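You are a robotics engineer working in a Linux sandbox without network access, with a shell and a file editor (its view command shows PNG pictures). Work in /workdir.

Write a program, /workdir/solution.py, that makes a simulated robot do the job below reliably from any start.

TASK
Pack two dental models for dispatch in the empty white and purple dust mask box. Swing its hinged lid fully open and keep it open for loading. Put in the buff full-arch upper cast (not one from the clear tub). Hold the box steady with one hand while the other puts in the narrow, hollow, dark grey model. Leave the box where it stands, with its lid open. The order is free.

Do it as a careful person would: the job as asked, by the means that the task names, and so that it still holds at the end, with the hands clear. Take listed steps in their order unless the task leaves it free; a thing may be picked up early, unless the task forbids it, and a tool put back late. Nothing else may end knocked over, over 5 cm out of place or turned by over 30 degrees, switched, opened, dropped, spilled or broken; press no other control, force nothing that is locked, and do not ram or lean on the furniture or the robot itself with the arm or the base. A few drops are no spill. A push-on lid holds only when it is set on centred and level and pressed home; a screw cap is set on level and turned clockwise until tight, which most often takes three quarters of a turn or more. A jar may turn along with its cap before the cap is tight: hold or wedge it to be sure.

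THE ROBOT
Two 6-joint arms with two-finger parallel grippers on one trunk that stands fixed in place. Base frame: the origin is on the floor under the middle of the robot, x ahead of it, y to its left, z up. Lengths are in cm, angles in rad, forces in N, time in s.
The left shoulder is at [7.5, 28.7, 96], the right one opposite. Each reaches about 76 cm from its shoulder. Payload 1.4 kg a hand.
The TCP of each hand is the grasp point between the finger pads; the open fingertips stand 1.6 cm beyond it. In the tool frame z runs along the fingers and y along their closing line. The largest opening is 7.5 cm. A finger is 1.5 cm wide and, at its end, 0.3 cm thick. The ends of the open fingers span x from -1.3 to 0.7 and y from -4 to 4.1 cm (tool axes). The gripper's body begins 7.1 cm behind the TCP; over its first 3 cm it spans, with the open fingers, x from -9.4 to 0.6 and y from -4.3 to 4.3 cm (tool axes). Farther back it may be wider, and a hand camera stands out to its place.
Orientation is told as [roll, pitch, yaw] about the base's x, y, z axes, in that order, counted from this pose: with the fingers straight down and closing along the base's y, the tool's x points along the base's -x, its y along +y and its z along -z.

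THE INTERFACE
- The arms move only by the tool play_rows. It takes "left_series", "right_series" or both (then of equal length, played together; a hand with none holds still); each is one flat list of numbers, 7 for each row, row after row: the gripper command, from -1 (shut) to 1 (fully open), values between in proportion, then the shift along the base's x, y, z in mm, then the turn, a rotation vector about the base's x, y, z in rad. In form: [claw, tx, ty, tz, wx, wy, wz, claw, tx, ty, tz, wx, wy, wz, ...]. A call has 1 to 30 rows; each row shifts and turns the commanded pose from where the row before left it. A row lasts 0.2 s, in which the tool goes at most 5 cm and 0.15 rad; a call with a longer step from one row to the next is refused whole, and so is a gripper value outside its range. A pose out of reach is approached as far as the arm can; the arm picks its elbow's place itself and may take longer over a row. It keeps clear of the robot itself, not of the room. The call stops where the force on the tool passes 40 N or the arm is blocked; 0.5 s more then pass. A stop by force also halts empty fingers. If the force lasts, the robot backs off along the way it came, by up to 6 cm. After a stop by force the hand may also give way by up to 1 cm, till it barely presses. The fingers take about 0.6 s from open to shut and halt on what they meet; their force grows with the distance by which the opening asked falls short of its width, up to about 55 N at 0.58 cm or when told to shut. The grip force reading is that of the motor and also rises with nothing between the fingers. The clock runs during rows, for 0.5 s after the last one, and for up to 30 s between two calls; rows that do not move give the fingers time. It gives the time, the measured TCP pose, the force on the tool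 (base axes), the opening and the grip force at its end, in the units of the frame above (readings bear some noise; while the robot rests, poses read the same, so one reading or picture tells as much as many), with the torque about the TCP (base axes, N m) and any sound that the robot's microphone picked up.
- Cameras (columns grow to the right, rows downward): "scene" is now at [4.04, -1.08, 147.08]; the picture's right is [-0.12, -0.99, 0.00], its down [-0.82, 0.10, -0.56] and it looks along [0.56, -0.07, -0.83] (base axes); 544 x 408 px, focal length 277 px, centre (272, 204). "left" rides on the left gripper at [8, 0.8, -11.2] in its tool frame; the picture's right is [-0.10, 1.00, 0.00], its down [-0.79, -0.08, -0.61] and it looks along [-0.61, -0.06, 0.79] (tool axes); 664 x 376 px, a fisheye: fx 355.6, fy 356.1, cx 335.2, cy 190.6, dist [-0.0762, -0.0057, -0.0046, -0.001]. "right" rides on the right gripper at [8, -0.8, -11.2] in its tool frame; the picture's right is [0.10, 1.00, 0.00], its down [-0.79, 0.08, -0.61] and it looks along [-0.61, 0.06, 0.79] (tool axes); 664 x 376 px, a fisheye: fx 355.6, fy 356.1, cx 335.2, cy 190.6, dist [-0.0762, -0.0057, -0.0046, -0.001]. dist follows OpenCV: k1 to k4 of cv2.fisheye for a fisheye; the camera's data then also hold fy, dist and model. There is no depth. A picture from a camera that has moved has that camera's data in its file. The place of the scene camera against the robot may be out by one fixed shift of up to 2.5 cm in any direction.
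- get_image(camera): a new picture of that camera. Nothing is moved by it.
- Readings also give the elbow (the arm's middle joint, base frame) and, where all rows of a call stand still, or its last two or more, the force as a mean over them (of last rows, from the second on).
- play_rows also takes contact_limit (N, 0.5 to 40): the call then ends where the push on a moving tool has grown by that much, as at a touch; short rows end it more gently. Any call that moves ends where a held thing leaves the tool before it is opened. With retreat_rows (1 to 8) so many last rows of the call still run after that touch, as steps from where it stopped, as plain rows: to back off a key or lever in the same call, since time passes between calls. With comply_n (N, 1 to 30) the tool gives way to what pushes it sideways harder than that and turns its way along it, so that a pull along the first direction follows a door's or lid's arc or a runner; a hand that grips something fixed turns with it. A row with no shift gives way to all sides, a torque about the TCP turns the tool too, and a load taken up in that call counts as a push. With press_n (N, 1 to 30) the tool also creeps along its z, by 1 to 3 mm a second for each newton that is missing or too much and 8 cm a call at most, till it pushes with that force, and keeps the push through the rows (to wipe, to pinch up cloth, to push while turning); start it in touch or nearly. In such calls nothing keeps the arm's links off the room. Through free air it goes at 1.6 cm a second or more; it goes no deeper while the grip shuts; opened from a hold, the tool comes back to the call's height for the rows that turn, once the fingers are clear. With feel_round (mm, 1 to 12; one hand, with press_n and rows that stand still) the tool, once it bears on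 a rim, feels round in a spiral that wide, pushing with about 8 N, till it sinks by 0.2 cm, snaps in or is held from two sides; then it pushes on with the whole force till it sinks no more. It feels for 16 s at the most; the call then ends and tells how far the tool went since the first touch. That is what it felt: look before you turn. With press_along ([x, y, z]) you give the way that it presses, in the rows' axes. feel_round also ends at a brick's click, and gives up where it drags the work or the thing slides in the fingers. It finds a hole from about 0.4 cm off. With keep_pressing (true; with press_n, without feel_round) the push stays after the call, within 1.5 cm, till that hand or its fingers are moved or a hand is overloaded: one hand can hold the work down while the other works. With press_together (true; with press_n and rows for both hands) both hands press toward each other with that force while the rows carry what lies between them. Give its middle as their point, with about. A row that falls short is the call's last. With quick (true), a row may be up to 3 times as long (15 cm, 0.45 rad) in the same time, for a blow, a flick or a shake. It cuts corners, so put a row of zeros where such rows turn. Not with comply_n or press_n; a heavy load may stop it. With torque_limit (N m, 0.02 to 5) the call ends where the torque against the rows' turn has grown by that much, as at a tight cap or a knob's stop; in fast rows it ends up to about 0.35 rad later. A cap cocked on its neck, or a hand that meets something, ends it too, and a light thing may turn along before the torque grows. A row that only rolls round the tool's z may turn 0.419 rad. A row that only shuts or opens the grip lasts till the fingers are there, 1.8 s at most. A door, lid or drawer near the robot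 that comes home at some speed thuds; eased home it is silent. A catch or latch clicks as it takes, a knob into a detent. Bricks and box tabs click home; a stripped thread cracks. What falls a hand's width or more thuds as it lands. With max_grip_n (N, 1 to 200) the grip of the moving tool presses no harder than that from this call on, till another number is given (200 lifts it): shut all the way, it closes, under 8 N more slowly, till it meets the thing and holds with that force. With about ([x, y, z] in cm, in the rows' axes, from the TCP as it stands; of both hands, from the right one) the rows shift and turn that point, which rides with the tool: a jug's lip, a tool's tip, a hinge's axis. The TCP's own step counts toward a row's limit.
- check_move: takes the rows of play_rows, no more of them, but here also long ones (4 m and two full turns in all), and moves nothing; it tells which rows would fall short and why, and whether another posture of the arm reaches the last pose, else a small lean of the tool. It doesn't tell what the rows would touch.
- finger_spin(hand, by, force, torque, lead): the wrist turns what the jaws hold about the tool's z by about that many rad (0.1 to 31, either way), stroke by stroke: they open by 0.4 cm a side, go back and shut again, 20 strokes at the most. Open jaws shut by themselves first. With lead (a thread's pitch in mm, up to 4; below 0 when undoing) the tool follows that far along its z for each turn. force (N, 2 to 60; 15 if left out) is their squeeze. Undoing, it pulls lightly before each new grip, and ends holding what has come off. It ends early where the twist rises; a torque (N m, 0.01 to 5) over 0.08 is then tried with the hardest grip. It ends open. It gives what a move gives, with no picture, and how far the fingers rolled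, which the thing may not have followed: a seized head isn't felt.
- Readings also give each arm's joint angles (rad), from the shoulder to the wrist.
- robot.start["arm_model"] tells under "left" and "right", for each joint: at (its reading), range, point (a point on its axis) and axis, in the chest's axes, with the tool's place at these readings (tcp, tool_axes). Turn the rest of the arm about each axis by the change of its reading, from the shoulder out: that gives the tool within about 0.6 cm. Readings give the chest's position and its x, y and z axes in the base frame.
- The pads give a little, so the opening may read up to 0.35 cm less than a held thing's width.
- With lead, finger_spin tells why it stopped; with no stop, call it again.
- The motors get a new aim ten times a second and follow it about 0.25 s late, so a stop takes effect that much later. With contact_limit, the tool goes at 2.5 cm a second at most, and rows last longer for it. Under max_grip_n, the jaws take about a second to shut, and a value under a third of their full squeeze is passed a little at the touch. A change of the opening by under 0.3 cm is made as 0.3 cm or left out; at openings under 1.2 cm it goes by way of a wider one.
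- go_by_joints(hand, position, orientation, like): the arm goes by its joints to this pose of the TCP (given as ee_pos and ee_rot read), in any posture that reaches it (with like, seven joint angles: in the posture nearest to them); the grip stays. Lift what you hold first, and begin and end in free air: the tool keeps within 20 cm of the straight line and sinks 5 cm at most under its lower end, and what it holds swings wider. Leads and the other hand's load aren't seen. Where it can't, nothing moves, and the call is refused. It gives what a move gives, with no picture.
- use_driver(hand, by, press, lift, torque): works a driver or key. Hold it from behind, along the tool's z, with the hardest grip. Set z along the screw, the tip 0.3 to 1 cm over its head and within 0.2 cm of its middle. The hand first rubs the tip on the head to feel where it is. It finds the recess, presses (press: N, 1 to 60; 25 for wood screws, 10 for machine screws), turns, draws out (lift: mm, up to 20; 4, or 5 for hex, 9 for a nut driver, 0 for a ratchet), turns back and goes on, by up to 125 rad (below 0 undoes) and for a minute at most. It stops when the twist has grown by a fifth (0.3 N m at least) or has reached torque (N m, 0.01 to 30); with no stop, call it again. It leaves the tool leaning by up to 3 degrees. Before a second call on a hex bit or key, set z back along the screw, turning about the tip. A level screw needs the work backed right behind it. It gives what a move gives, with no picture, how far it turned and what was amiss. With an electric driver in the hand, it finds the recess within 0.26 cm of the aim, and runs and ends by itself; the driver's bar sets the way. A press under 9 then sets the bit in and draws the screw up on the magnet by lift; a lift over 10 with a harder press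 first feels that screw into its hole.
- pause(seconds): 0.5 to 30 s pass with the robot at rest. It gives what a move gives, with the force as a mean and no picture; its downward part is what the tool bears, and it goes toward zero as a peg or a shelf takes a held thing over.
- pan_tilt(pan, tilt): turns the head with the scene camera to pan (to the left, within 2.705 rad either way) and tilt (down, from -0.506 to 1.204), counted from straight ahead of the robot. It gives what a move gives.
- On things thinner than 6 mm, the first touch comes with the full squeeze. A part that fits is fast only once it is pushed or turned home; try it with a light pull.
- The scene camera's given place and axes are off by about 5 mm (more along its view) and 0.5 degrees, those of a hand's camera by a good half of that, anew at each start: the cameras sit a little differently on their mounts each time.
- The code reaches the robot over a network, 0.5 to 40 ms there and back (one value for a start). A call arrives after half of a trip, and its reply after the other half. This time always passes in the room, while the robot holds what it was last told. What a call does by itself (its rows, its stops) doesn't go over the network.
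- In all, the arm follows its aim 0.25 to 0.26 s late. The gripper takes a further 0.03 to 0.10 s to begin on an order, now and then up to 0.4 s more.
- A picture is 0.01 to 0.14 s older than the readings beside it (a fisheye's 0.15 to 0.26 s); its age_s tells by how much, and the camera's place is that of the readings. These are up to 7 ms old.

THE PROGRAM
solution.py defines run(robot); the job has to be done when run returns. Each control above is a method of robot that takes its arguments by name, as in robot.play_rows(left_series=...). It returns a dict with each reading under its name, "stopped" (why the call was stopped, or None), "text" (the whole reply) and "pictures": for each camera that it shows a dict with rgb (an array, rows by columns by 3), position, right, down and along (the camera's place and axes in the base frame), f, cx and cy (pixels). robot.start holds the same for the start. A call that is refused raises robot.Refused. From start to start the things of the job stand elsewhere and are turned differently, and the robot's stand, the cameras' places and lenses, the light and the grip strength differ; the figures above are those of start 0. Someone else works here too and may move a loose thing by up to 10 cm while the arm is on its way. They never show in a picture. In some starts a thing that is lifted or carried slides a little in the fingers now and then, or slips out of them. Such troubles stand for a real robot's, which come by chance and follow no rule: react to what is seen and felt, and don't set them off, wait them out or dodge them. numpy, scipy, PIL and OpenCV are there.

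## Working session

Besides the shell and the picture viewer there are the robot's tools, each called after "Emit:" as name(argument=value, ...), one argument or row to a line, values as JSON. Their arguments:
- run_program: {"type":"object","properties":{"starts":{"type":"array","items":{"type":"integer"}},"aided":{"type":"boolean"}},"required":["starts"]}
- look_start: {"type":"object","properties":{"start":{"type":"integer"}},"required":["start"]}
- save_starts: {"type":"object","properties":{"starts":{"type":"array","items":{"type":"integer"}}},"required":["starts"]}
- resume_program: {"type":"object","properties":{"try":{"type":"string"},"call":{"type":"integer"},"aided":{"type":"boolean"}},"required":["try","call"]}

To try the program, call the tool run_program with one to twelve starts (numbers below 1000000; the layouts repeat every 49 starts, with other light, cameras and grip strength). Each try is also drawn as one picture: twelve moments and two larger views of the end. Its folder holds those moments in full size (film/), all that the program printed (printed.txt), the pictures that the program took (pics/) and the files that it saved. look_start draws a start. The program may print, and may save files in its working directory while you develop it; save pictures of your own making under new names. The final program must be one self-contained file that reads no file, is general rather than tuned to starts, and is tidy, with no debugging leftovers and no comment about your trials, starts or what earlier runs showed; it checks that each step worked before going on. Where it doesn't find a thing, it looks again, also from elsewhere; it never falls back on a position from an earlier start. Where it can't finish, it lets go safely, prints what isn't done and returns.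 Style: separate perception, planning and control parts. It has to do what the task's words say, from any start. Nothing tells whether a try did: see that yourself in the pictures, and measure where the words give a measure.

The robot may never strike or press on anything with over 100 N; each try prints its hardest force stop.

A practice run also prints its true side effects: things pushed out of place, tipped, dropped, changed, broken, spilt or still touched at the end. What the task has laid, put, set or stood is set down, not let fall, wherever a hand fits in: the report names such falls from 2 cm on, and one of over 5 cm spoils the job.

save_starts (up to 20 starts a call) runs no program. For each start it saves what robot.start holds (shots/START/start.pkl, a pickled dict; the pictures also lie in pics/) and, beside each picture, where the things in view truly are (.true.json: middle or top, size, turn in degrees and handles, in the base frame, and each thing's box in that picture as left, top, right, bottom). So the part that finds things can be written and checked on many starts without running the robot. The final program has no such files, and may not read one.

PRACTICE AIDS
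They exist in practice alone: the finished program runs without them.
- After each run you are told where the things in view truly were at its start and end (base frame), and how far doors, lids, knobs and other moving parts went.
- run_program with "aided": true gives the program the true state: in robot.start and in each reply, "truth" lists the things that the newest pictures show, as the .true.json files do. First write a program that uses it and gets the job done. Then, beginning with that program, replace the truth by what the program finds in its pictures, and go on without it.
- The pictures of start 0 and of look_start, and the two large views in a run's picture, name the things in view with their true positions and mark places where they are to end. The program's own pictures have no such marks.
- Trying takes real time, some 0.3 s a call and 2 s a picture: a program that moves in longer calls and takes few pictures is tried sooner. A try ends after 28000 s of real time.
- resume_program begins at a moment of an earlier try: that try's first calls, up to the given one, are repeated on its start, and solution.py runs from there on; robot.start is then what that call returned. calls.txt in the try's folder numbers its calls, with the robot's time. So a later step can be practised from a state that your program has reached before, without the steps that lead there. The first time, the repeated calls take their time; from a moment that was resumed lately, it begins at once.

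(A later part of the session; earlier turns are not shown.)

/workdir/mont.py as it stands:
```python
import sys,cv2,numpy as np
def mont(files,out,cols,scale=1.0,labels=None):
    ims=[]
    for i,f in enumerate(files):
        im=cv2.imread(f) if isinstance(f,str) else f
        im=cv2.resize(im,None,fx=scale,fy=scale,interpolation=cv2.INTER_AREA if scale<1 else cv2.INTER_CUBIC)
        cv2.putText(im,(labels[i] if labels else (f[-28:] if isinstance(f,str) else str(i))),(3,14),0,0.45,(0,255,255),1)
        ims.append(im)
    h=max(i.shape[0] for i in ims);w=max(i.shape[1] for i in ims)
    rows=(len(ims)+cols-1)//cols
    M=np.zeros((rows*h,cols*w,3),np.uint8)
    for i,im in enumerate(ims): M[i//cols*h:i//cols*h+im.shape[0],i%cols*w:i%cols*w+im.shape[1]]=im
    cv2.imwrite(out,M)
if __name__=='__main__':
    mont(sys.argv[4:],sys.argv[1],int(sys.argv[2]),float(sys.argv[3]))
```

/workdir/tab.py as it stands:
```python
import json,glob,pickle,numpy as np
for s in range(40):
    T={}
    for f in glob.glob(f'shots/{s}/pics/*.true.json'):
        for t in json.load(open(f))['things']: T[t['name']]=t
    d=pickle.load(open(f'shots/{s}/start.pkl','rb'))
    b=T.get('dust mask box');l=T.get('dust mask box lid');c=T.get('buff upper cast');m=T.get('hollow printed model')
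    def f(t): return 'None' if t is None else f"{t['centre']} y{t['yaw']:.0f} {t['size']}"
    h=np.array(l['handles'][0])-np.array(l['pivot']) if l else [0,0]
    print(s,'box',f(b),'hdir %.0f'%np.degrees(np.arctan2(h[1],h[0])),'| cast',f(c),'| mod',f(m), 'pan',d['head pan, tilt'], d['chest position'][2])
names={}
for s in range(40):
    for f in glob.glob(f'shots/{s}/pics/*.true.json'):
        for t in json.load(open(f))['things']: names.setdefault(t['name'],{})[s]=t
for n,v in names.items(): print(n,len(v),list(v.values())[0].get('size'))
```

```bash
cd /workdir && cat src/b_see.py
```

```text
# =====================================================================================
# Perception
# =====================================================================================

@dataclass(frozen=True)
class Offset:
    """How a tool truly lies against its reading: a shift of the TCP and a turn about it."""
    shift: np.ndarray
    turn: np.ndarray

    def true(self, read):
        return read[0] + self.shift, rotation(self.turn) @ read[1]

    def read(self, true):
        return true[0] - self.shift, rotation(-self.turn) @ true[1]


NO_OFFSET = Offset(np.zeros(3), np.zeros(3))


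class View:
    """One picture with its camera. A hand's camera also knows the tool's pose as read and its gap."""

    def __init__(self, picture, tool=None, gap=FULL_GAP, mount=np.zeros(3)):
        self.pose = (np.asarray(picture["position"], float) + (0 if tool is None else tool[1] @ mount),
                     np.stack([unit(picture[k]) for k in ("right", "down", "along")], 1))
        self.focal = np.array([picture["f"], picture.get("fy", picture["f"])], float)
        self.bend = np.asarray(picture["dist"], float) if picture.get("model") == "fisheye" else None
        self.centre = np.array([picture["cx"], picture["cy"]], float) - 0.5
        self.tool, self.gap = tool, gap
        self.rgb = np.asarray(picture["rgb"])
        self.shape = self.rgb.shape[:2]
        self.own = self._own_hand() if tool is not None else np.zeros(self.shape, bool)
        self._measure_colours()

    def _measure_colours(self):
        """Lightness, redness and blueness as logarithms against the bright, plain surroundings."""
        smooth = cv2.GaussianBlur(self.rgb.astype(np.float32), (0, 0), 0.7 if self.bend is None else 1.0)
        logs = np.log(smooth + 6)
        value = smooth.mean(2)
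        plain = ~self.own & (value > np.percentile(value[~self.own], 45)) & (value < 240)
        if not plain.any():
            plain = ~self.own
        red, blue, light = logs[..., 0] - logs[..., 1], logs[..., 2] - logs[..., 1], np.log(value + 6)
        self.red, self.blue, self.light = (c - np.median(c[plain]) for c in (red, blue, light))
        self.purple = np.clip(np.minimum(self.blue, 3 * (self.red + 0.12)) / 0.45, 0, 1)
        self.dark = ndimage.binary_opening((self.light < -0.85) & (self.blue < 0.22), iterations=1)

    def _own_hand(self):
        """The pixels that the camera's own hand covers, and those outside the lens's circle."""
        mask = np.zeros(self.shape, np.uint8)
        pieces = [np.array(outline((-9.5, -4.4), (0.9, 4.4), -7.0, 1) + outline((-9.5, -4.4), (0.9, 4.4), -10, 1))]
        for sign in (-1, 1):
            rings = [np.array(outline((low, self.gap / 2), (high, self.gap / 2 + thick), z, 1)) * [1, sign, 1]
                     for z, low, high, thick in FINGER]
            pieces += [np.vstack(pair) for pair in zip(rings, rings[1:])]
        for piece in pieces:
            pixels = self.pixels(carried(self.tool, piece))
            cv2.fillConvexPoly(mask, cv2.convexHull(np.round(pixels).astype(np.int32)), 1)
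        rows, columns = np.indices(self.shape)
        rim = np.hypot(columns - self.centre[0], rows - self.centre[1]) > 0.9 * self.focal[0]
        return (cv2.dilate(mask, np.ones((11, 11), np.uint8)) > 0) | rim

    def camera(self, offset=NO_OFFSET):
        """The camera's pose once the offset of what carries it is allowed for."""
        if self.tool is None:
            return offset.true(self.pose)
        return compose(offset.true(self.tool), compose(inverse(self.tool), self.pose))

    def pixels(self, points, camera=None):
        position, axes = camera or self.pose
        local = (points - position) @ axes
        if self.bend is None:
            flat = local[..., :2] / np.maximum(local[..., 2:], 1e-3)
        else:
            radius = np.hypot(local[..., 0], local[..., 1]) + 1e-9
            angle = np.arctan2(radius, local[..., 2])
            flat = local[..., :2] * (angle * self._stretch(np.minimum(angle, 1.2)) / radius)[..., None]
        return flat * self.focal + self.centre

    def rays(self, pixels, camera=None):
        flat = (np.asarray(pixels, float) - self.centre) / self.focal
        if self.bend is None:
            local = unit(np.concatenate([flat, np.ones_like(flat[..., :1])], -1))
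        else:
            angle = bent = np.linalg.norm(flat, axis=-1, keepdims=True) + 1e-9
            for _ in range(6):
                angle = bent / self._stretch(np.minimum(angle, 1.2))
            local = np.concatenate([flat / bent * np.sin(angle), np.cos(angle)], -1)
        return local @ (camera or self.pose)[1].T

    def _stretch(self, angle):
        square = angle * angle
        k = self.bend
        return 1 + square * (k[0] + square * (k[1] + square * (k[2] + square * k[3])))

    def on_level(self, pixels, height, camera=None):
        """Where the rays through these pixels meet a level plane."""
        position = (camera or self.pose)[0]
        rays = self.rays(pixels, camera)
        return position + rays * ((height - position[2]) / np.minimum(rays[..., 2], -0.02))[..., None]

    def sample(self, image, pixels, outside=0.0):
        """An image's values at pixel positions of any leading shape."""
        flat = np.clip(pixels.reshape(-1, 2), -9, 9999).astype(np.float32)
        count = len(flat)
        flat = np.concatenate([flat, np.zeros((512 - count % 512, 2), np.float32)]).reshape(-1, 512, 2)
        values = cv2.remap(np.asarray(image, np.float32), flat, None, cv2.INTER_LINEAR,
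                           borderMode=cv2.BORDER_CONSTANT, borderValue=(outside,) * 4)
        return values.reshape((-1,) + image.shape[2:])[:count].reshape(pixels.shape[:-1] + image.shape[2:])


# The outline of a finger as its own camera sees it: tool x, y beyond the pad, z.
FINGER_OUTLINE = np.array([[0.6, 1.9, -4.0], [0.55, 1.57, -3.0], [0.5, 1.2, -2.0], [0.45, 0.89, -1.0], [0.4, 0.72, 0.0],
                           [0.33, 0.58, 1.0], [0.3, 0.48, 1.5], [0.3, 0.3, 1.72], [0.2, 0.12, 1.7], [-0.5, 0.0, 1.55],
                           [-1.35, 0.0, 0.35], [-2.25, 0.0, -1.2]])


def mount_shift(views):
    """How far a hand's camera sits from its told place (tool axes), judged by the open fingers' outline."""
    knots = np.arange(len(FINGER_OUTLINE))
    line = np.stack([np.interp(np.arange(0, knots[-1], 0.2), knots, column) for column in FINGER_OUTLINE.T], 1)
    rng = np.random.default_rng(0)
    shifts = rng.normal(size=(1500, 3)) * 0.3
    for reach in (5, 4, 3, 2.5, 2, 2, 2):
        score = -0.5 * (shifts ** 2).sum(1)
        for view in views:
            for sign in (-1, 1):
                points = (line + [0, view.gap / 2, 0]) * [1, sign, 1]
                pixels = view.pixels(carried(view.tool, points - shifts[:, None]))
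                tangent = unit(np.gradient(pixels, axis=1))
                outward = reach * sign * np.stack([-tangent[..., 1], tangent[..., 0]], -1)
                outward *= np.sign(((pixels - pixels.mean(1, keepdims=True)) * outward).sum())
                contrast = view.sample(view.light, pixels + outward) - view.sample(view.light, pixels - outward)
                score += np.clip(contrast, -0.2, 1.2).sum(1)
        best = shifts[np.argsort(-score)[:30]]
        shifts = np.vstack([best, best.repeat(10, 0) + rng.normal(size=(300, 3)) * 0.015 * reach])
    return best[:10].mean(0)


# ---------------------------------------------------------------- the box

def wall_wave(x):
    """Height of the purple wave along the foot of the long walls."""
    return 1.72 - 0.34 * np.sin(1.5 * np.pi * (x / HALF_LENGTH + 1))


def lid_wave(x):
    """Depth of the purple wave along the lid's free edge."""
    return 2.8 - 0.47 * np.sin(1.5 * np.pi * (x / HALF_LENGTH + 1))


def box_surface(origin, rays, lid):
    """For rays in the box's frame: how far off they meet it, on which face (0: none), and if on purple."""
    reach = np.full(rays.shape[:-1], np.inf)
    face = np.zeros(rays.shape[:-1], int)
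    purple = np.zeros(rays.shape[:-1], bool)
    to_lid = inverse(lid_pose(lid))
    body = (origin, rays, (-HALF_LENGTH, -HALF_WIDTH, 0), (HALF_LENGTH, HALF_WIDTH, RIM))
    cover = (to_lid[0] + to_lid[1] @ origin, rays @ to_lid[1].T, (-HALF_LENGTH, -LID_DEPTH, 0), (HALF_LENGTH, 0, CARD))
    number = 0
    for is_lid, (start, along, low, high) in enumerate((body, cover)):
        for axis in range(3):
            for upper in (0, 1):
                number += 1
                if not is_lid and axis == 2 and upper:
                    continue
                step = along[..., axis]
                distance = ((high if upper else low)[axis] - start[axis]) / np.where(np.abs(step) < 1e-9, 1e-9, step)
                point = start + along * distance[..., None]
                hit = (distance > 0) & (distance < reach)
                for other in {0, 1, 2} - {axis}:
                    hit &= (point[..., other] >= low[other]) & (point[..., other] <= high[other])
                outer = (step < 0) == bool(upper)
                if is_lid:
                    inked = (axis == 2 and bool(upper)) & (point[..., 1] + LID_DEPTH < lid_wave(point[..., 0]))
                else:
                    inked = (axis == 0) | ((axis == 1) & (point[..., 2] < wall_wave(point[..., 0])))
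                reach[hit], face[hit], purple[hit] = distance[hit], number, (inked & outer)[hit]
    return reach, face, purple


@lru_cache(maxsize=None)
def box_edges(spacing):
    """Points along the box's edges and printed lines, a point further along each, and which lie on the lid."""
    lines = []

    def add(function, length, on_lid=False):
        count = max(2, int(length / spacing))
        for share in (np.arange(count) + 0.5) / count:
            lines.append((*function(2 * share - 1), *function(2 * share - 0.998), on_lid))

    for sign in (-1, 1):
        for z in (0, RIM):
            add(lambda t: (t * HALF_LENGTH, sign * HALF_WIDTH, z), 2 * HALF_LENGTH)
            add(lambda t: (sign * HALF_LENGTH, t * HALF_WIDTH, z), 2 * HALF_WIDTH)
        for end in (-1, 1):
            add(lambda t: (end * HALF_LENGTH, sign * HALF_WIDTH, RIM * (t + 1) / 2), RIM)
        add(lambda t: (t * HALF_LENGTH, sign * HALF_WIDTH, wall_wave(t * HALF_LENGTH)), 2 * HALF_LENGTH)
        add(lambda t: (sign * HALF_LENGTH, HALF_WIDTH * (t - 1), CARD), LID_DEPTH, True)
        add(lambda t: (t * HALF_LENGTH, HALF_WIDTH * (sign - 1), CARD), 2 * HALF_LENGTH, True)
    add(lambda t: (t * HALF_LENGTH, lid_wave(t * HALF_LENGTH) - LID_DEPTH, CARD), 2 * HALF_LENGTH, True)
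    lines = np.array(lines, float)
    return lines[:, :3], lines[:, 3:6], lines[:, 6] > 0


@dataclass(frozen=True)
class Sighting:
    """The box as one camera saw it, that camera's offset, and how well the picture bore it out."""
    box: Box
    offset: Offset
    support: float = 0.0
    share: float = 0.0
    doubt: float = np.inf

    def read(self, pose_in_box):
        """The reading at which the tool has this pose in the box's frame."""
        return self.offset.read(compose(self.box.pose, pose_in_box))

    def in_box(self, read):
        return compose(inverse(self.box.pose), self.offset.true(read))


class BoxFitter:
    """Lays the box's edges onto a picture. The state is x, y, yaw, lid, offset shift, offset turn."""

    def __init__(self, view, hidden=None):
        self.view = view
        self.edges = box_edges(0.45 if view.tool is not None else 0.6)
        blocked = view.own | ndimage.binary_dilation(view.dark, iterations=2 if view.tool is None else 4)
        if hidden is not None:
            blocked = blocked | hidden
        self.layers = np.dstack([view.light, 1.5 * view.red, 1.5 * view.blue, view.purple])
        self.free = (~blocked).astype(np.float32)

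    @staticmethod
    def _split(state):
        return Box(*state[:4]), Offset(state[4:7], state[7:])

    def _locate(self, state):
        """The edge points in the box's frame, the camera in that frame, and the points' pixels."""
        box, offset = self._split(state)
        camera = compose(inverse(box.pose), self.view.camera(offset))
        points, ahead, on_lid = self.edges
        both = np.stack([points, ahead])
        both[:, on_lid] = carried(lid_pose(box.lid), both[:, on_lid])
        return both[0], camera, self.view.pixels(both, camera)

    def _profiles(self, state, span):
        """For each edge point in sight: how its pixel moves with the state, and the contrast across it."""
        view = self.view
        points, camera, (pixels, ahead) = self._locate(state)
        tangent = unit(ahead - pixels)
        normal = np.stack([-tangent[:, 1], tangent[:, 0]], 1)
        aside = 1.0 if view.tool is None else 1.8
        probes = np.stack([pixels, pixels - aside * normal, pixels + aside * normal])
        reach, face, purple = box_surface(camera[0], view.rays(probes, camera), state[3])
        distance = np.linalg.norm(points - camera[0], axis=1)
        ink = purple[2].astype(float) - purple[1]
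        seen = (reach[0] > distance - 0.35) & ((face[1] != face[2]) | (ink != 0))
        seen &= view.sample(self.free, pixels) > (0.5 if span < 8 else -1)
        seen &= (np.abs(pixels - view.centre) < view.centre + span / 2).all(1)
        moves = np.stack([((self._locate(state + 1e-3 * step)[2][0] - pixels) * normal).sum(1) * 1e3
                          for step in np.eye(len(state))], 1)[seen]
        across = np.arange(-span - 1, span + 2)
        along = np.array([-1.0, 0, 1]) * (1 if view.tool is None else 2.5)
        grid = (pixels[seen, None, None] + across[:, None, None] * normal[seen, None, None]
                + along[:, None] * tangent[seen, None, None])
        colours = view.sample(self.layers, grid).mean(2)
        free = view.sample(self.free, grid).min(2) > 0.99
        free = free[:, 2:] & free[:, :-2]
        change = colours[:, 2:] - colours[:, :-2]
        plain = np.linalg.norm(change[..., :3], axis=-1)
        inked = np.maximum(change[..., 3] * ink[seen, None], 0)
        plain, inked = plain ** 2 / (plain ** 2 + 0.07 ** 2), inked / (inked + 0.12)
        is_ink = (ink[seen] != 0)[:, None]
        response = np.where(is_ink, 0.35 * plain + 1.25 * inked, 0.8 * plain * (np.abs(change[..., 3]) < 0.15))
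        steep = np.where(is_ink, np.abs(change[..., 3]), 0) + np.linalg.norm(change[..., :3], axis=-1)
        return moves, response * free, steep * free, free, is_ink[:, 0]

    def _search(self, state, prior, spread, span, scale, rng):
        """A wide search over small motions of all the edges at once."""
        moves, response, _, free, _ = self._profiles(state, span)
        if len(moves) < 10:
            return [state]
        response = np.where(free, response, 0.2)
        rows = np.arange(len(moves))
        steps = rng.normal(size=(3000, len(state))) * spread * scale
        steps[0] = 0
        for blur in (span / 7, span / 11, span / 18, span / 30):
            table = ndimage.maximum_filter1d(response, 1 + 2 * int(blur / 2), axis=1)
            table = np.pad(ndimage.gaussian_filter1d(table, max(blur / 2, 0.7), axis=1), ((0, 0), (1, 1)), constant_values=0.1)
            for _ in range(2):
                columns = np.clip(np.round(steps @ moves.T).astype(int) + span + 1, 0, 2 * span + 2)
                score = table[rows, columns].sum(1) - 0.8 * (((state + steps - prior) / spread) ** 2).sum(1)
                best = steps[np.argsort(-score)[:60]]
                picks = rng.integers(0, len(best), (3, 700))
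                steps = np.vstack([best, best[picks[0]] + 0.55 * (best[picks[1]] - best[picks[2]])])
        return [state + best[0]]

    def _polish(self, state, prior, spread, span):
        """One weighted least-squares step onto the nearest strong edges."""
        moves, response, steep, free, is_ink = self._profiles(state, span)
        information = np.diag(spread ** -2.0)
        if len(moves) < 10:
            return state, information, 0.0, 0.0
        across = np.arange(-span, span + 1)
        rows = np.arange(len(moves))
        peak = np.argmax(response * np.sqrt(steep) * np.exp(-(across / span) ** 2), 1).clip(1, 2 * span - 1)
        before, at, after = (steep[rows, peak + k] for k in (-1, 0, 1))
        shift = across[peak] + np.clip((after - before) / np.maximum(2 * (2 * at - before - after), 1e-6), -0.5, 0.5)
        strength = response[rows, peak] * (free[rows, peak - 1] & free[rows, peak + 1])
        step = np.zeros(len(state))
        for width in (span, span / 2, span / 3, span / 3):
            weight = 0.15 * strength ** 2 / (1 + ((shift - moves @ step) / width) ** 2) ** 2
            total = information + moves.T @ (moves * weight[:, None])
            step = np.linalg.solve(total, moves.T @ (weight * shift) + information @ (prior - state))
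        agreeing = strength * (np.abs(shift - moves @ step) < 1.3)
        return state + step, total, agreeing.sum(), agreeing.sum() / np.where(is_ink, 1.3, 0.7).sum()

    def fit(self, box, offset, spread, tries=2):
        """The best sighting near a guess; spread holds the guess's doubt for each part of the state."""
        prior = np.concatenate([[box.x, box.y, box.yaw, box.lid], offset.shift, offset.turn])
        spread = np.asarray(spread, float)
        rng = np.random.default_rng(0)
        spans = (56, 24, 10) if self.view.tool is not None else (10,)
        best = None
        for attempt in range(tries + 1):
            state = prior.copy()
            for stage, span in enumerate(spans if attempt else spans[-1:]):
                scale = 1.2 * span / spans[0]
                state = self._search(state, prior, spread, span, scale, rng)[0]
            for span in (5, 4, 3, 3):
                state, information, support, share = self._polish(state, prior, spread, span)
            merit = support * share - (((state - prior) / spread) ** 2).sum()
            if best is None or merit > best[0]:
                best = merit, state, information, support, share
        _, state, information, support, share = best
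        return Sighting(*self._split(state), support, share, self._doubt(state, information))

    def _doubt(self, state, information):
        """The largest standard deviation of the fingertips' place against the box."""
        if self.view.tool is None:
            return float(np.sqrt(np.linalg.inv(information)[[0, 1], [0, 1]].max()))

        def tip(values):
            return carried(Sighting(*self._split(values)).in_box(self.view.tool), TIP[None])[0]

        slope = np.stack([(tip(state + 1e-3 * step) - tip(state)) * 1e3 for step in np.eye(len(state))], 1)
        return float(np.sqrt(np.linalg.eigvalsh(slope @ np.linalg.solve(information, slope.T))[-1]))


def spread_of(place, yaw, lid, shift=1e-3, turn=1e-4):
    return np.array([place, place, yaw, lid] + [shift] * 3 + [turn] * 3)


def ink_match(view, box, offset, span):
    """Slide the box's purple print over the picture: how well it matches at best, and the box there."""
    camera = view.camera(offset)
    middle = np.round(view.pixels(box.middle + 2 * UP, camera)).astype(int)
    half = int(16 * view.focal[0] / np.linalg.norm(box.middle - camera[0]))
    steps = np.arange(-half, half + 1)
    grid = np.stack(np.meshgrid(steps, steps), -1) + middle
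    local = compose(inverse(box.pose), camera)
    _, face, purple = box_surface(local[0], view.rays(grid, local), box.lid)
    ink = cv2.GaussianBlur(purple.astype(np.float32), (0, 0), 1.2)
    near = cv2.dilate((face > 0).astype(np.float32), np.ones((13, 13), np.uint8))
    steps = np.arange(-half - span, half + span + 1)
    seen = view.sample(cv2.GaussianBlur(view.purple, (0, 0), 0.9), np.stack(np.meshgrid(steps, steps), -1) + middle)
    match = 2 * cv2.matchTemplate(seen, ink, cv2.TM_CCORR)
    match /= cv2.matchTemplate(seen ** 2, near, cv2.TM_CCORR) + (ink ** 2).sum() + 5
    _, score, _, corner = cv2.minMaxLoc(match)
    height = box.middle[2] + 2
    shift = view.on_level(middle + np.array(corner) - span, height, camera) - view.on_level(middle, height, camera)
    return score, replace(box, x=box.x + shift[0], y=box.y + shift[1])


def search_box(view, offset, lids, yaws=np.arange(0, 2 * np.pi, np.pi / 18)):
    """Look for the box all over a picture of the head camera, with its lid near one of the given angles."""
    camera = view.camera(offset)
    mass = cv2.GaussianBlur(ndimage.minimum_filter(view.purple * (view.light > -1.9), 2) ** 2, (0, 0), 7)
    rows, columns = np.indices(view.shape)
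    spots = view.on_level(np.stack([columns, rows], -1), BENCH_Z + RIM / 2, camera)
    mass[np.hypot(spots[..., 0] - 55, spots[..., 1]) > 45] = 0
    x, y, _ = spots[np.unravel_index(np.argmax(mass), mass.shape)]
    guesses = [ink_match(view, Box(x, y, yaw, lid), offset, 36) for yaw in yaws for lid in lids]
    guesses = sorted(guesses, key=lambda guess: -guess[0])[:6]
    fitter = BoxFitter(view)
    found = []
    for _, guess in guesses:
        guess = ink_match(view, guess, offset, 6)[1]
        sighting = fitter.fit(guess, offset, spread_of(0.8, 0.1, 0.25 if len(lids) > 1 else 0.02), tries=1)
        found.append((ink_match(view, sighting.box, offset, 1)[0] + sighting.share, sighting))
    merit, sighting = max(found, key=lambda pair: pair[0])
    return sighting if merit > 0.9 else None



def align_hands(views, box):
    """The box, either way round, and each hand's offset that fit both hands' pictures best."""
    fitters = {side: BoxFitter(view) for side, view in views.items()}
    results = []
    for turn in (0.0, np.pi):
        guess = replace(box, yaw=wrapped(box.yaw + turn))
        alone = {side: fitter.fit(guess, NO_OFFSET, spread_of(1.4, 0.05, 0.002, 0.6, 0.045), 3)
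                 for side, fitter in fitters.items()}
        weights = [sighting.support ** 2 + 1 for sighting in alone.values()]
        guess = Box(*np.average([(s.box.x, s.box.y, s.box.yaw) for s in alone.values()], 0, weights))
        both = {side: fitter.fit(guess, alone[side].offset, spread_of(0.01, 0.001, 0.002, 0.8, 0.04), 3)
                for side, fitter in fitters.items()}
        merit = sum(sighting.support * sighting.share for sighting in both.values())
        results.append((merit, guess, {side: sighting.offset for side, sighting in both.items()}))
    return max(results, key=lambda result: result[0])[1:]
```

```bash
cd /workdir && cat lib.py t_plan.py; python tab.py; ls runs/012_start1 runs/012_start7; grep -v " follow " runs/012_start7/log.txt; grep -v " follow " runs/012_start1/log.txt | head -30
```

```text
import glob,pickle,json,time,sys
for f in sorted(glob.glob('/workdir/src/[a-e]*.py')): exec(compile(open(f).read(),f,'exec'))
from mont import mont
np.set_printoptions(precision=2,suppress=True,linewidth=200)
def readpose(r,h): return np.array(r[h+'_ee_pos'],float),Rotation.from_euler('xyz',r[h+'_ee_rot']).as_matrix()@FINGERS_DOWN
def loadsnap(f,mount=np.zeros(3)):
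    S=pickle.load(open(f,'rb'));h=S['name']
    v=View(S['cam']) if h=='scene' else View(S['cam'],readpose(S['read'],h),S['read'][h+'_finger_gap'],mount)
    b=S['truth'].get('dust mask box');l=S['truth'].get('dust mask box lid')
    return S,v,(Box(*b['centre'][:2],np.radians(b['yaw']),np.radians(l['now'])) if b and l else None)
def drawbox(v,s,im=None,col=(0,255,0),gain=1.3):
    if im is None:
        im=np.clip(v.rgb[...,::-1]*gain,0,255).astype(np.uint8)
        cs,_=cv2.findContours(v.own.astype(np.uint8),cv2.RETR_LIST,cv2.CHAIN_APPROX_NONE);cv2.drawContours(im,cs,-1,(255,255,0),1)
    f=BoxFitter(v);st=np.concatenate([[s.box.x,s.box.y,s.box.yaw,s.box.lid],s.offset.shift,s.offset.turn])
    P,cam,(px,_)=f._locate(st);r=box_surface(cam[0],unit(P-cam[0]),s.box.lid)[0]
    for p in px[r>np.linalg.norm(P-cam[0],axis=1)-.35]: cv2.circle(im,tuple(int(x) for x in np.round(p)),0 if v.tool is None else 1,col,-1)
    return im
def layout(s):
    T={}
    for f in glob.glob(f'/workdir/shots/{s}/pics/*.true.json'):
        for t in json.load(open(f))['things']: T[t['name']]=t
    b=T['dust mask box'];return Box(*b['centre'][:2],np.radians(b['yaw'])),T
from lib import *
from multiprocessing import Pool
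def room_of(s,lid=0):
    b,T=layout(s);P=lambda n:(np.array([*T[n]['centre'][:2],74+1.3]),about(2,np.radians(T[n]['yaw'])))
    return Room(replace(b,lid=lid),{h:NO_OFFSET for h in SIDES},{CAST:P('buff upper cast'),MODEL:P('hollow printed model')})
def edge(c): 
    p=c.point;return 'F' if p[1]<-4.59 else 'B' if p[1]>4.59 else 'E'
def one(a):
    what,s=a;rng=np.random.default_rng(s);t=time.time();r=room_of(s)
    if what=='crack':
        c=plan_crack(r,rng);o=f'{c.cost:.2f} ang {np.degrees(c.angle):.0f} '+' '.join(f'{edge(k)}{k.point[:2].round(0)} b{np.degrees(np.arcsin(k.away[2])):.0f} d{-k.press[2]:.1f}' for k in c.contacts.values())
    if what=='swing':
        a=.55;o=''
        for _ in range(3):
            c=plan_stroke(room_of(s,a),rng);a=c.angle;o+=f'{c.side[0]} {c.cost:.2f} ->{np.degrees(a):.0f} | '
            if a>LID_STOP: break
    if what=='cast':
        r=room_of(s,LID_STOP);c=plan_transfer(r,'right',CAST,rng);o=f'{c.cost:.2f} fall {c.fall:.1f} at {compose(c.place.pose,c.held)[0].round(1)}'
    if what=='model':
        r=room_of(s,LID_STOP).without(CAST);c=plan_transfer(r,'left',MODEL,rng);o=f'{c.cost:.2f} fall {c.fall:.1f} at {compose(c.place.pose,c.held)[0].round(1)}'
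    if what=='hold':
        r=room_of(s,LID_STOP).without(CAST);o=' '.join(f"{'pinch' if h.gap else 'press'} {h.cost:.1f}" for h in plan_holds(r,'right',rng)[:3])
    return f'{s:2d} {o} {time.time()-t:.0f}s'
if __name__=='__main__':
    S=[int(x) for x in sys.argv[2:]] or range(40)
    R=Pool(2).map(one,[(sys.argv[1],s) for s in S],1);w=max(map(len,R))
    k=1 if w>75 else 2 if w>45 else 3
    for i in range(0,len(R),k): print('  '.join(x.ljust(w) for x in R[i:i+k]))
0 box [63.0, -5.0, 77.4] y156 [18.5, 9.2, 6.8] hdir 66 | cast [55.6, -20.5, 75.4] y138 [6.3, 6.0, 2.8] | mod [64.1, 18.3, 75.4] y158 [3.8, 7.8, 2.9] pan [-0.124, 0.976] 96.0
1 box [61.9, -0.2, 77.4] y-90 [18.5, 9.2, 6.8] hdir 180 | cast [37.8, -6.8, 75.4] y-133 [6.3, 6.0, 2.8] | mod [56.9, 14.9, 75.4] y-53 [3.8, 7.8, 2.9] pan [0.314, 0.906] 96.01
2 box [69.5, 4.8, 77.4] y-49 [18.5, 9.2, 6.8] hdir -139 | cast [49.8, -21.4, 75.4] y-114 [6.3, 6.0, 2.8] | mod [54.4, 6.0, 75.4] y-166 [3.8, 7.8, 2.9] pan [0.024, 0.953] 95.99
3 box [60.4, -3.8, 77.4] y175 [18.5, 9.2, 6.8] hdir 85 | cast [47.4, -22.2, 75.4] y160 [6.3, 6.0, 2.8] | mod [46.3, 7.2, 75.4] y-23 [3.8, 7.8, 2.9] pan [0.138, 1.068] 95.99
4 box [63.3, 2.4, 77.4] y-131 [18.5, 9.2, 6.8] hdir 139 | cast [41.3, -9.7, 75.4] y178 [6.3, 6.0, 2.8] | mod [40.3, 19.6, 75.4] y-86 [3.8, 7.8, 2.9] pan [0.195, 1.014] 95.98
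5 box [59.4, -3.4, 77.4] y35 [18.5, 9.2, 6.8] hdir -56 | cast [40.2, -14.5, 75.4] y-138 [6.3, 6.0, 2.8] | mod [42.5, 24.2, 75.4] y168 [3.8, 7.8, 2.9] pan [0.0, 1.1] 96.01
6 box [61.0, -2.7, 77.4] y87 [18.5, 9.2, 6.8] hdir -3 | cast [51.6, -27.2, 75.4] y-168 [6.3, 6.0, 2.8] | mod [37.7, 13.6, 75.4] y41 [3.8, 7.8, 2.9] pan [0.133, 0.824] 95.99
7 box [55.9, -1.0, 77.4] y-110 [18.5, 9.2, 6.8] hdir 160 | cast [47.0, -28.9, 75.4] y163 [6.3, 6.0, 2.8] | mod [66.6, 15.6, 75.4] y144 [3.8, 7.8, 2.9] pan [0.005, 0.853] 96.0
8 box [50.7, 1.8, 77.4] y53 [18.5, 9.2, 6.8] hdir -37 | cast [51.9, -26.5, 75.4] y-104 [6.3, 6.0, 2.8] | mod [35.1, 18.4, 75.4] y166 [3.8, 7.8, 2.9] pan [-0.29, 1.164] 96.0
9 box [51.9, 1.9, 77.4] y-45 [18.5, 9.2, 6.8] hdir -134 | cast [41.7, -13.8, 75.4] y-1 [6.3, 6.0, 2.8] | mod [39.6, 23.8, 75.4] y4 [3.8, 7.8, 2.9] pan [-0.047, 0.899] 96.01
10 box [68.9, 1.1, 77.4] y93 [18.5, 9.2, 6.8] hdir 3 | cast [49.3, -6.6, 75.4] y-1 [6.3, 6.0, 2.8] | mod [48.8, 11.3, 75.4] y138 [3.8, 7.8, 2.9] pan [-0.176, 0.946] 96.01
11 box [67.0, 8.6, 77.4] y81 [18.5, 9.2, 6.8] hdir -9 | cast [46.1, -14.1, 75.4] y113 [6.3, 6.0, 2.8] | mod [48.7, 22.6, 75.4] y172 [3.8, 7.8, 2.9] pan [-0.216, 0.827] 95.99
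12 box [62.9, -4.1, 77.4] y33 [18.5, 9.2, 6.8] hdir -57 | cast [44.8, -15.9, 75.4] y-65 [6.3, 6.0, 2.8] | mod [42.4, 9.5, 75.4] y-120 [3.8, 7.8, 2.9] pan [0.126, 0.949] 96.0
13 box [58.5, -2.1, 77.4] y-146 [18.5, 9.2, 6.8] hdir 123 | cast [41.7, -28.2, 75.4] y-17 [6.3, 6.0, 2.8] | mod [39.9, 15.5, 75.4] y44 [3.8, 7.8, 2.9] pan [-0.033, 0.93] 96.0
14 box [65.9, 0.5, 77.4] y-51 [18.5, 9.2, 6.8] hdir -141 | cast [52.3, -28.6, 75.4] y-40 [6.3, 6.0, 2.8] | mod [56.1, 16.6, 75.4] y138 [3.8, 7.8, 2.9] pan [-0.073, 1.018] 95.99
15 box [57.8, 8.6, 77.4] y116 [18.5, 9.2, 6.8] hdir 26 | cast [42.4, -7.8, 75.4] y-130 [6.3, 6.0, 2.8] | mod [42.5, 13.9, 75.4] y88 [3.8, 7.8, 2.9] pan [0.398, 1.091] 96.0
16 box [59.0, 3.6, 77.4] y-59 [18.5, 9.2, 6.8] hdir -148 | cast [57.4, -11.9, 75.4] y-9 [6.3, 6.0, 2.8] | mod [43.0, 14.6, 75.4] y-43 [3.8, 7.8, 2.9] pan [0.122, 1.089] 95.99
17 box [61.5, 0.2, 77.4] y39 [18.5, 9.2, 6.8] hdir -51 | cast [45.1, -9.2, 75.4] y40 [6.3, 6.0, 2.8] | mod [41.4, 13.5, 75.4] y75 [3.8, 7.8, 2.9] pan [0.101, 1.134] 95.99
18 box [58.1, 12.4, 77.4] y-65 [18.5, 9.2, 6.8] hdir -156 | cast [45.0, -25.7, 75.4] y-14 [6.3, 6.0, 2.8] | mod [34.8, 14.0, 75.4] y-11 [3.8, 7.8, 2.9] pan [0.059, 1.056] 96.01
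19 box [64.0, -4.4, 77.4] y121 [18.5, 9.2, 6.8] hdir 32 | cast [47.3, -26.5, 75.4] y-153 [6.3, 6.0, 2.8] | mod [52.2, 11.8, 75.4] y-169 [3.8, 7.8, 2.9] pan [-0.302, 0.831] 96.01
20 box [49.8, -5.8, 77.4] y-50 [18.5, 9.2, 6.8] hdir -140 | cast [40.6, -28.6, 75.4] y-92 [6.3, 6.0, 2.8] | mod [45.2, 13.7, 75.4] y-77 [3.8, 7.8, 2.9] pan [-0.475, 1.127] 96.01
21 box [48.1, -3.7, 77.4] y-155 [18.5, 9.2, 6.8] hdir 114 | cast [47.5, -18.3, 75.4] y-94 [6.3, 6.0, 2.8] | mod [38.1, 14.3, 75.4] y-43 [3.8, 7.8, 2.9] pan [-0.131, 0.915] 96.0
22 box [64.1, 7.5, 77.4] y160 [18.5, 9.2, 6.8] hdir 70 | cast [50.0, -11.7, 75.4] y122 [6.3, 6.0, 2.8] | mod [48.5, 27.4, 75.4] y176 [3.8, 7.8, 2.9] pan [0.25, 1.035] 95.99
23 box [55.8, -4.3, 77.4] y-118 [18.5, 9.2, 6.8] hdir 152 | cast [38.2, -17.7, 75.4] y-79 [6.3, 6.0, 2.8] | mod [41.7, 11.1, 75.4] y-62 [3.8, 7.8, 2.9] pan [0.059, 1.159] 96.0
24 box [65.4, 2.3, 77.4] y66 [18.5, 9.2, 6.8] hdir -24 | cast [53.3, -30.1, 75.4] y29 [6.3, 6.0, 2.8] | mod [55.5, 18.1, 75.4] y-172 [3.8, 7.8, 2.9] pan [0.108, 1.004] 96.01
25 box [51.7, 6.4, 77.4] y-58 [18.5, 9.2, 6.8] hdir -148 | cast [37.1, -26.0, 75.4] y-142 [6.3, 6.0, 2.8] | mod [35.1, 15.1, 75.4] y127 [3.8, 7.8, 2.9] pan [-0.052, 0.977] 95.98
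26 box [57.8, -4.4, 77.4] y-176 [18.5, 9.2, 6.8] hdir 94 | cast [60.4, -26.5, 75.4] y-49 [6.3, 6.0, 2.8] | mod [49.8, 10.4, 75.4] y-130 [3.8, 7.8, 2.9] pan [-0.44, 1.031] 95.99
27 box [59.8, 3.7, 77.4] y-131 [18.5, 9.2, 6.8] hdir 139 | cast [34.1, -7.7, 75.4] y-129 [6.3, 6.0, 2.8] | mod [41.2, 5.5, 75.4] y76 [3.8, 7.8, 2.9] pan [-0.106, 1.061] 96.01
28 box [61.0, 4.0, 77.4] y-90 [18.5, 9.2, 6.8] hdir 180 | cast [39.0, -7.7, 75.4] y-5 [6.3, 6.0, 2.8] | mod [43.3, 26.1, 75.4] y135 [3.8, 7.8, 2.9] pan [0.372, 0.88] 96.0
29 box [50.1, 1.5, 77.4] y-81 [18.5, 9.2, 6.8] hdir -171 | cast [47.7, -31.7, 75.4] y9 [6.3, 6.0, 2.8] | mod [58.3, 19.6, 75.4] y-86 [3.8, 7.8, 2.9] pan [0.101, 1.011] 95.99
30 box [60.7, 4.8, 77.4] y-90 [18.5, 9.2, 6.8] hdir 180 | cast [41.5, -4.9, 75.4] y79 [6.3, 6.0, 2.8] | mod [43.9, 25.0, 75.4] y-116 [3.8, 7.8, 2.9] pan [-0.103, 0.92] 95.99
31 box [59.3, 6.5, 77.4] y-78 [18.5, 9.2, 6.8] hdir -167 | cast [47.7, -27.4, 75.4] y153 [6.3, 6.0, 2.8] | mod [39.4, 13.9, 75.4] y105 [3.8, 7.8, 2.9] pan [-0.063, 0.89] 96.02
32 box [49.6, -3.4, 77.4] y96 [18.5, 9.2, 6.8] hdir 6 | cast [52.1, -25.2, 75.4] y-64 [6.3, 6.0, 2.8] | mod [35.3, 10.2, 75.4] y94 [3.8, 7.8, 2.9] pan [0.009, 1.052] 96.01
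33 box [69.2, 6.5, 77.4] y-55 [18.5, 9.2, 6.8] hdir -145 | cast [56.1, -20.5, 75.4] y18 [6.3, 6.0, 2.8] | mod [46.4, 10.0, 75.4] y-85 [3.8, 7.8, 2.9] pan [-0.241, 0.998] 95.99
34 box [69.0, -3.4, 77.4] y-31 [18.5, 9.2, 6.8] hdir -122 | cast [45.2, -18.2, 75.4] y111 [6.3, 6.0, 2.8] | mod [51.5, 12.0, 75.4] y163 [3.8, 7.8, 2.9] pan [0.229, 0.771] 96.01
35 box [56.5, -2.8, 77.4] y-39 [18.5, 9.2, 6.8] hdir -129 | cast [63.9, -20.7, 75.4] y60 [6.3, 6.0, 2.8] | mod [48.3, 16.5, 75.4] y12 [3.8, 7.8, 2.9] pan [-0.298, 0.923] 96.01
36 box [61.9, -0.1, 77.4] y61 [18.5, 9.2, 6.8] hdir -29 | cast [50.1, -28.3, 75.4] y26 [6.3, 6.0, 2.8] | mod [38.1, 11.7, 75.4] y71 [3.8, 7.8, 2.9] pan [-0.525, 1.201] 96.01
37 box [51.8, 1.7, 77.4] y104 [18.5, 9.2, 6.8] hdir 14 | cast [47.1, -30.6, 75.4] y-177 [6.3, 6.0, 2.8] | mod [44.5, 24.0, 75.4] y95 [3.8, 7.8, 2.9] pan [-0.229, 1.19] 96.01
38 box [64.1, 7.2, 77.4] y0 [18.5, 9.2, 6.8] hdir -90 | cast [47.9, -11.4, 75.4] y133 [6.3, 6.0, 2.8] | mod [55.2, 17.8, 75.4] y-112 [3.8, 7.8, 2.9] pan [-0.007, 0.796] 95.99
39 box [56.7, -1.2, 77.4] y-103 [18.5, 9.2, 6.8] hdir 167 | cast [35.3, -12.7, 75.4] y-108 [6.3, 6.0, 2.8] | mod [36.6, 20.0, 75.4] y46 [3.8, 7.8, 2.9] pan [0.288, 0.899] 96.0
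dust mask box lid 40 None
buff upper cast 40 [6.3, 6.0, 2.8]
dust mask box 40 [18.5, 9.2, 6.8]
hollow printed model 40 [3.8, 7.8, 2.9]
microfibre cloth 1 None
sponge 1 None
small base former 35 [9.0, 6.8, 3.3]
handpiece 1 [2.9, 2.8, 18.2]
collet ring 1 None
white cast scrap 21 [5.8, 2.2, 2.0]
yellow cast scrap 9 [5.9, 2.3, 2.0]
yellow upper cast 8 [6.7, 5.7, 2.3]
blue impression tray 6 [6.5, 8.3, 1.0]
clear tub 3 [15.2, 11.6, 6.9]
buff cast scrap 1 [5.8, 2.2, 2.0]
runs/012_start1:
calls.txt
film
film.png
log.txt
pics
printed.txt
snap01_scene.pkl
snap02_left.pkl
snap03_right.pkl
snap04_left.pkl
snap05_right.pkl
snap06_left.pkl
snap07_left.pkl
snap08_right.pkl
snap09_left.pkl
snap10_left.pkl
snap11_right.pkl
snap12_left.pkl
snap13_left.pkl
snap14_left.pkl
snap15_right.pkl
snap16_right.pkl
snap17_right.pkl
snap18_right.pkl
snap19_left.pkl
solution.py

runs/012_start7:
calls.txt
film
film.png
log.txt
pics
printed.txt
snap01_scene.pkl
snap02_left.pkl
snap03_right.pkl
snap04_left.pkl
snap05_right.pkl
snap06_left.pkl
snap07_right.pkl
snap08_right.pkl
snap09_left.pkl
snap10_left.pkl
snap11_right.pkl
snap12_right.pkl
snap13_left.pkl
snap14_left.pkl
snap15_right.pkl
snap16_right.pkl
snap17_right.pkl
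snap18_right.pkl
solution.py
[7] find_box box 55.7 -0.7 -109 lid 0 TRUE [55.9, -1.0] -110.0 t0 lid -0.0 L[-0.67  0.56  0.19][ 0.5 -2.7  0.2] R[-0.14 -0.08  0.5 ][ 2.   2.5 -2.6] H[ 0.8  -1.13  0.57] <329 0.95 d0.01 l0> <326 0.94 d0.09 l0> [ 46.6 -28.4  75.3] 170 up1.0 (26s)
[7] plan_crack 0.00 ang 43 [ 6.1 -4.6] b16 [6.7 4.6] b14 (4s)
[10] sight_box #4 l True box 55.7 -0.7 -109 lid 1 TRUE [55.9, -1.0] -110.0 t0 lid -0.0 [-0.42  0.36 -0.09][ 0.1 -2.9 -0.2] <160 0.98 d0.14 l1> (1s)
[12] sight_box #5 r True box 55.7 -0.7 -109 lid 1 TRUE [55.9, -1.0] -110.0 t0 lid -0.0 [-0.35 -0.08  0.53][ 2.9  2.8 -2.2] <92 0.57 d0.14 l1> (1s)
[27] sight_box #6 l True box 56.0 -1.0 -106 lid 42 TRUE [55.7, -1.2] -107.0 t0 lid 41.3 [-0.46  0.4  -0.07][ 0.2 -2.6 -0.2] <95 0.73 d0.41 l42> <94 0.61 d0.41 l22> (1s)
[27] plan_stroke r 0.00 ->113 (2s)
[30] sight_box #7 r True box 56.0 -1.0 -107 lid 48 TRUE [55.7, -1.2] -107.0 t0 lid 41.3 [ 0.11 -0.21  0.59][ 3.   2.2 -1.6] <155 0.74 d0.27 l48> (1s)
[36] sight_box #8 r True box 56.3 -0.7 -105 lid 45 TRUE [55.8, -1.2] -107.0 t0 lid 110.0 [ 0.06 -0.25  0.37][ 2.9  2.6 -1.6] <109 0.50 d0.26 l45> <96 0.43 d0.38 l59> (2s)
[36] plan_stroke l 0.00 ->113 (2s)
[39] sight_box #9 l True box 56.3 -0.7 -105 lid 45 TRUE [55.8, -1.2] -107.0 t0 lid 110.0 [ 0.04  0.48 -0.17][ 0.4 -2.6  0.3] <112 0.62 d0.24 l45> (1s)
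[45] sight_box #10 l True box 56.5 -0.7 -105 lid 43 TRUE [55.8, -1.2] -107.0 t0 lid 110.0 [ 0.02  0.47 -0.16][ 0.5 -2.4  0.3] <115 0.76 d0.38 l43> <137 0.61 d0.25 l110> (1s)
[45] plan_stroke r 0.00 ->113 (2s)
[48] sight_box #11 r True box 56.4 -0.6 -106 lid 45 TRUE [55.8, -1.2] -107.0 t0 lid 110.0 [ 0.34 -0.36  0.45][ 2.7  2.3 -1.4] <109 0.52 d0.30 l45> (1s)
[53] sight_box #12 r True box 56.7 -0.6 -104 lid 45 TRUE [55.8, -1.2] -107.0 t0 lid 110.0 [ 0.31 -0.36  0.37][ 2.8  2.8 -1.5] <101 0.46 d0.27 l45> <101 0.46 d0.28 l45> (2s)
[53] plan_stroke l 0.00 ->113 (2s)
[56] sight_box #13 l True box 56.6 -0.6 -105 lid 40 TRUE [55.8, -1.2] -107.0 t0 lid 110.0 [ 0.35  0.59 -0.02][ 0.6 -2.6  0.8] <146 0.63 d0.23 l40> (1s)
[61] sight_box #14 l True box 56.7 -0.3 -105 lid 108 TRUE [55.8, -1.2] -107.0 t0 lid 110.0 [ 0.34  0.54 -0.32][ 0.7 -1.9  0.7] <146 0.61 d0.26 l108> <125 0.67 d0.39 l41> (2s)
[65] sight_thing #15 r True [ 46.8 -29.4  75.3] 170 up1.0 TRUE [47.0, -28.9, 75.4] 163.0 t0 (1s)
[65] plan_transfer r buff cast 0.16 fall 1.0 at [2.2 0.8 2.4] -48 up1.0 (3s)
[67] sight_thing #16 r True [ 47.2 -29.7  75.3] 166 up1.0 TRUE [47.0, -28.9, 75.4] 163.0 t0 (1s)
[76] set_gap r gap 5.16 F 26.0 (3s)
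[79] sight_box #17 r False box 56.7 -0.3 -105 lid 108 TRUE [55.8, -1.2] -107.0 t0 lid 110.0 [ 0.31 -0.36  0.37][ 2.8  2.8 -1.5] <48 0.33 d0.18 l108> (1s)
[84] plan_holds pinch 0.2 [9. 2.] pinch 0.3 [ 7. -5.] pinch 1.3 [-9.  2.] (1s)
[87] sight_box #18 r False box 56.7 -0.3 -105 lid 108 TRUE [55.8, -1.2] -107.0 t0 lid 110.0 [ 0.31 -0.36  0.37][ 2.8  2.8 -1.5] <62 0.34 d0.21 l108> (1s)
[93] set_gap r gap 0.28 F 7.9 (5s)
[94] Traceback (most recent call last):
  File "solution.py", line 1956, in run
    try: _run(_Robot(robot))
         ~~~~^^^^^^^^^^^^^^^
  File "solution.py", line 1892, in run
    Job(robot).run()
    ~~~~~~~~~~~~~~^^
  File "solution.py", line 1886, in run
    self.place("left", MODEL, self.pick("left", MODEL, None))
                              ~~~~~~~~~^^^^^^^^^^^^^^^^^^^^^
  File "solution.py", line 1810, in pick
    self.go_look(side, self.things[shape][0], 22)
                       ~~~~~~~~~~~^^^^^^^
KeyError: <<run_path>.Shape object at 0x7f3575481a90>

[94] END 232.0
[7] find_box box 62.1 -0.4 -90 lid 0 TRUE [61.9, -0.2] -90.0 t0 lid -0.0 L[ 0.06  0.26 -0.16][-1.1  0.4  1.2] R[ 0.09 -0.4  -0.31][-0.4 -0.5 -1. ] H[-0.04  0.64 -0.83] <320 1.03 d0.01 l0> <318 1.03 d0.13 l0> [38.  -7.  75.3] -131 up1.0 [80.3  3.7 75.3] 18 up1.0 (21s)
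[7] plan_crack 0.00 ang 40 [-9.2 -2.5] b18 [ 9.2 -2.4] b17 (5s)
[10] sight_box #4 l True box 62.1 -0.4 -90 lid 0 TRUE [61.9, -0.2] -90.0 t0 lid -0.0 [ 0.09  0.18 -0.28][-0.9  0.7  1.8] <217 0.75 d0.15 l0> (1s)
[12] sight_box #5 r True box 62.1 -0.4 -90 lid 0 TRUE [61.9, -0.2] -90.0 t0 lid -0.0 [ 0.08 -0.52 -0.34][-0.3  0.1 -0.7] <167 0.76 d0.12 l0> (1s)
[26] sight_box #6 l True box 62.4 -0.0 -89 lid 3 TRUE [62.2, -0.1] -90.0 t0 lid 4.0 [ 0.05  0.14 -0.51][-0.7  1.4  1.7] <174 0.89 d0.21 l3> <169 0.86 d0.22 l3> (1s)
[26] plan_crack 0.00 ang 43 [-9.2 -1.9] b17 [ 9.2 -2.1] b18 (5s)
[29] sight_box #7 l False box 62.4 -0.0 -89 lid 3 TRUE [62.2, -0.1] -90.0 t0 lid 4.0 [ 0.05  0.14 -0.51][-0.7  1.4  1.7] <29 0.52 d0.16 l3> (1s)
[31] sight_box #8 r True box 62.4 -0.0 -89 lid 4 TRUE [62.2, -0.1] -90.0 t0 lid 4.0 [ 0.15 -0.03 -0.29][-0.4  0.9 -0.3] <147 0.82 d0.08 l4> (1s)
[47] sight_box #9 l True box 62.3 0.0 -89 lid 2 TRUE [62.3, 0.0] -89.0 t0 lid 3.4 [ 0.07  0.13 -0.5 ][-0.7  1.7  1.7] <181 0.92 d0.19 l2> <177 0.89 d0.19 l3> (1s)
[47] plan_crack 0.00 ang 42 [-9.2 -2.3] b18 [ 9.2 -2. ] b17 (5s)
[49] sight_box #10 l True box 62.3 0.0 -89 lid 3 TRUE [62.3, 0.0] -89.0 t0 lid 3.4 [-0.08  0.15 -0.38][-0.7  2.   2. ] <149 0.79 d0.20 l3> (1s)
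[51] sight_box #11 r True box 62.3 0.0 -89 lid 3 TRUE [62.3, 0.0] -89.0 t0 lid 3.4 [-0.09 -0.03 -0.15][-0.4  1.3 -0.5] <145 0.86 d0.09 l3> (1s)
[67] sight_box #12 l True box 62.8 0.0 -87 lid 26 TRUE [63.0, 0.0] -88.0 t0 lid 25.8 [-0.16  0.14 -0.38][-0.8  2.2  1.9] <176 0.86 d0.21 l26> <175 0.84 d0.21 l26> (1s)
[67] plan_stroke l 0.00 ->113 (2s)
[71] sight_box #13 l True box 62.8 0.0 -87 lid 27 TRUE [63.0, 0.0] -88.0 t0 lid 25.8 [ 0.01  0.33 -0.35][-0.8  1.9  1.9] <134 0.62 d0.23 l27> (1s)
[76] sight_box #14 l True box 63.1 0.2 -87 lid 107 TRUE [63.0, 0.0] -88.0 t0 lid 110.0 [-0.03  0.31 -0.34][-0.8  1.9  1.8] <172 0.63 d0.18 l107> <167 0.62 d0.18 l109> (2s)
[80] sight_thing #15 r True [37.6 -6.8 75.3] -130 up1.0 TRUE [37.8, -6.8, 75.4] -133.0 t0 (1s)
[80] plan_transfer r buff cast 0.23 fall 1.2 at [1.5 1.2 2.6] -63 up1.0 (4s)
[82] sight_thing #16 r True [37.9 -6.3 75.3] -135 up1.0 TRUE [37.8, -6.8, 75.4] -133.0 t0 (1s)
[85] set_gap r gap 5.12 F 27.3 (2s)
[88] sight_box #17 r True box 63.1 0.2 -88 lid 107 TRUE [63.0, 0.0] -88.0 t0 lid 110.0 [-0.11 -0.05 -0.4 ][-0.5  0.9 -0.4] <98 0.61 d0.12 l107> (1s)
[97] plan_holds pinch 0.1 [9. 0.] pinch 0.3 [ 4. -5.] pinch 1.4 [-9.  2.] (2s)
[100] sight_box #18 r True box 63.0 0.2 -88 lid 107 TRUE [62.9, 0.0] -88.0 t0 lid 110.0 [ 0.15 -0.06 -0.48][-0.1  0.5 -0.5] <157 0.65 d0.07 l107> (1s)
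[106] set_gap r gap 0.27 F 10.6 (3s)
[110] sight_thing #19 l False [80.3  3.7 75.3] 18 up1.0 TRUE [56.9, 14.9, 75.4] -53.0 t0 (1s)
[110] Traceback (most recent call last):
  File "solution.py", line 1956, in run
    try: _run(_Robot(robot))
         ~~~~^^^^^^^^^^^^^^^
  File "solution.py", line 1892, in run
```

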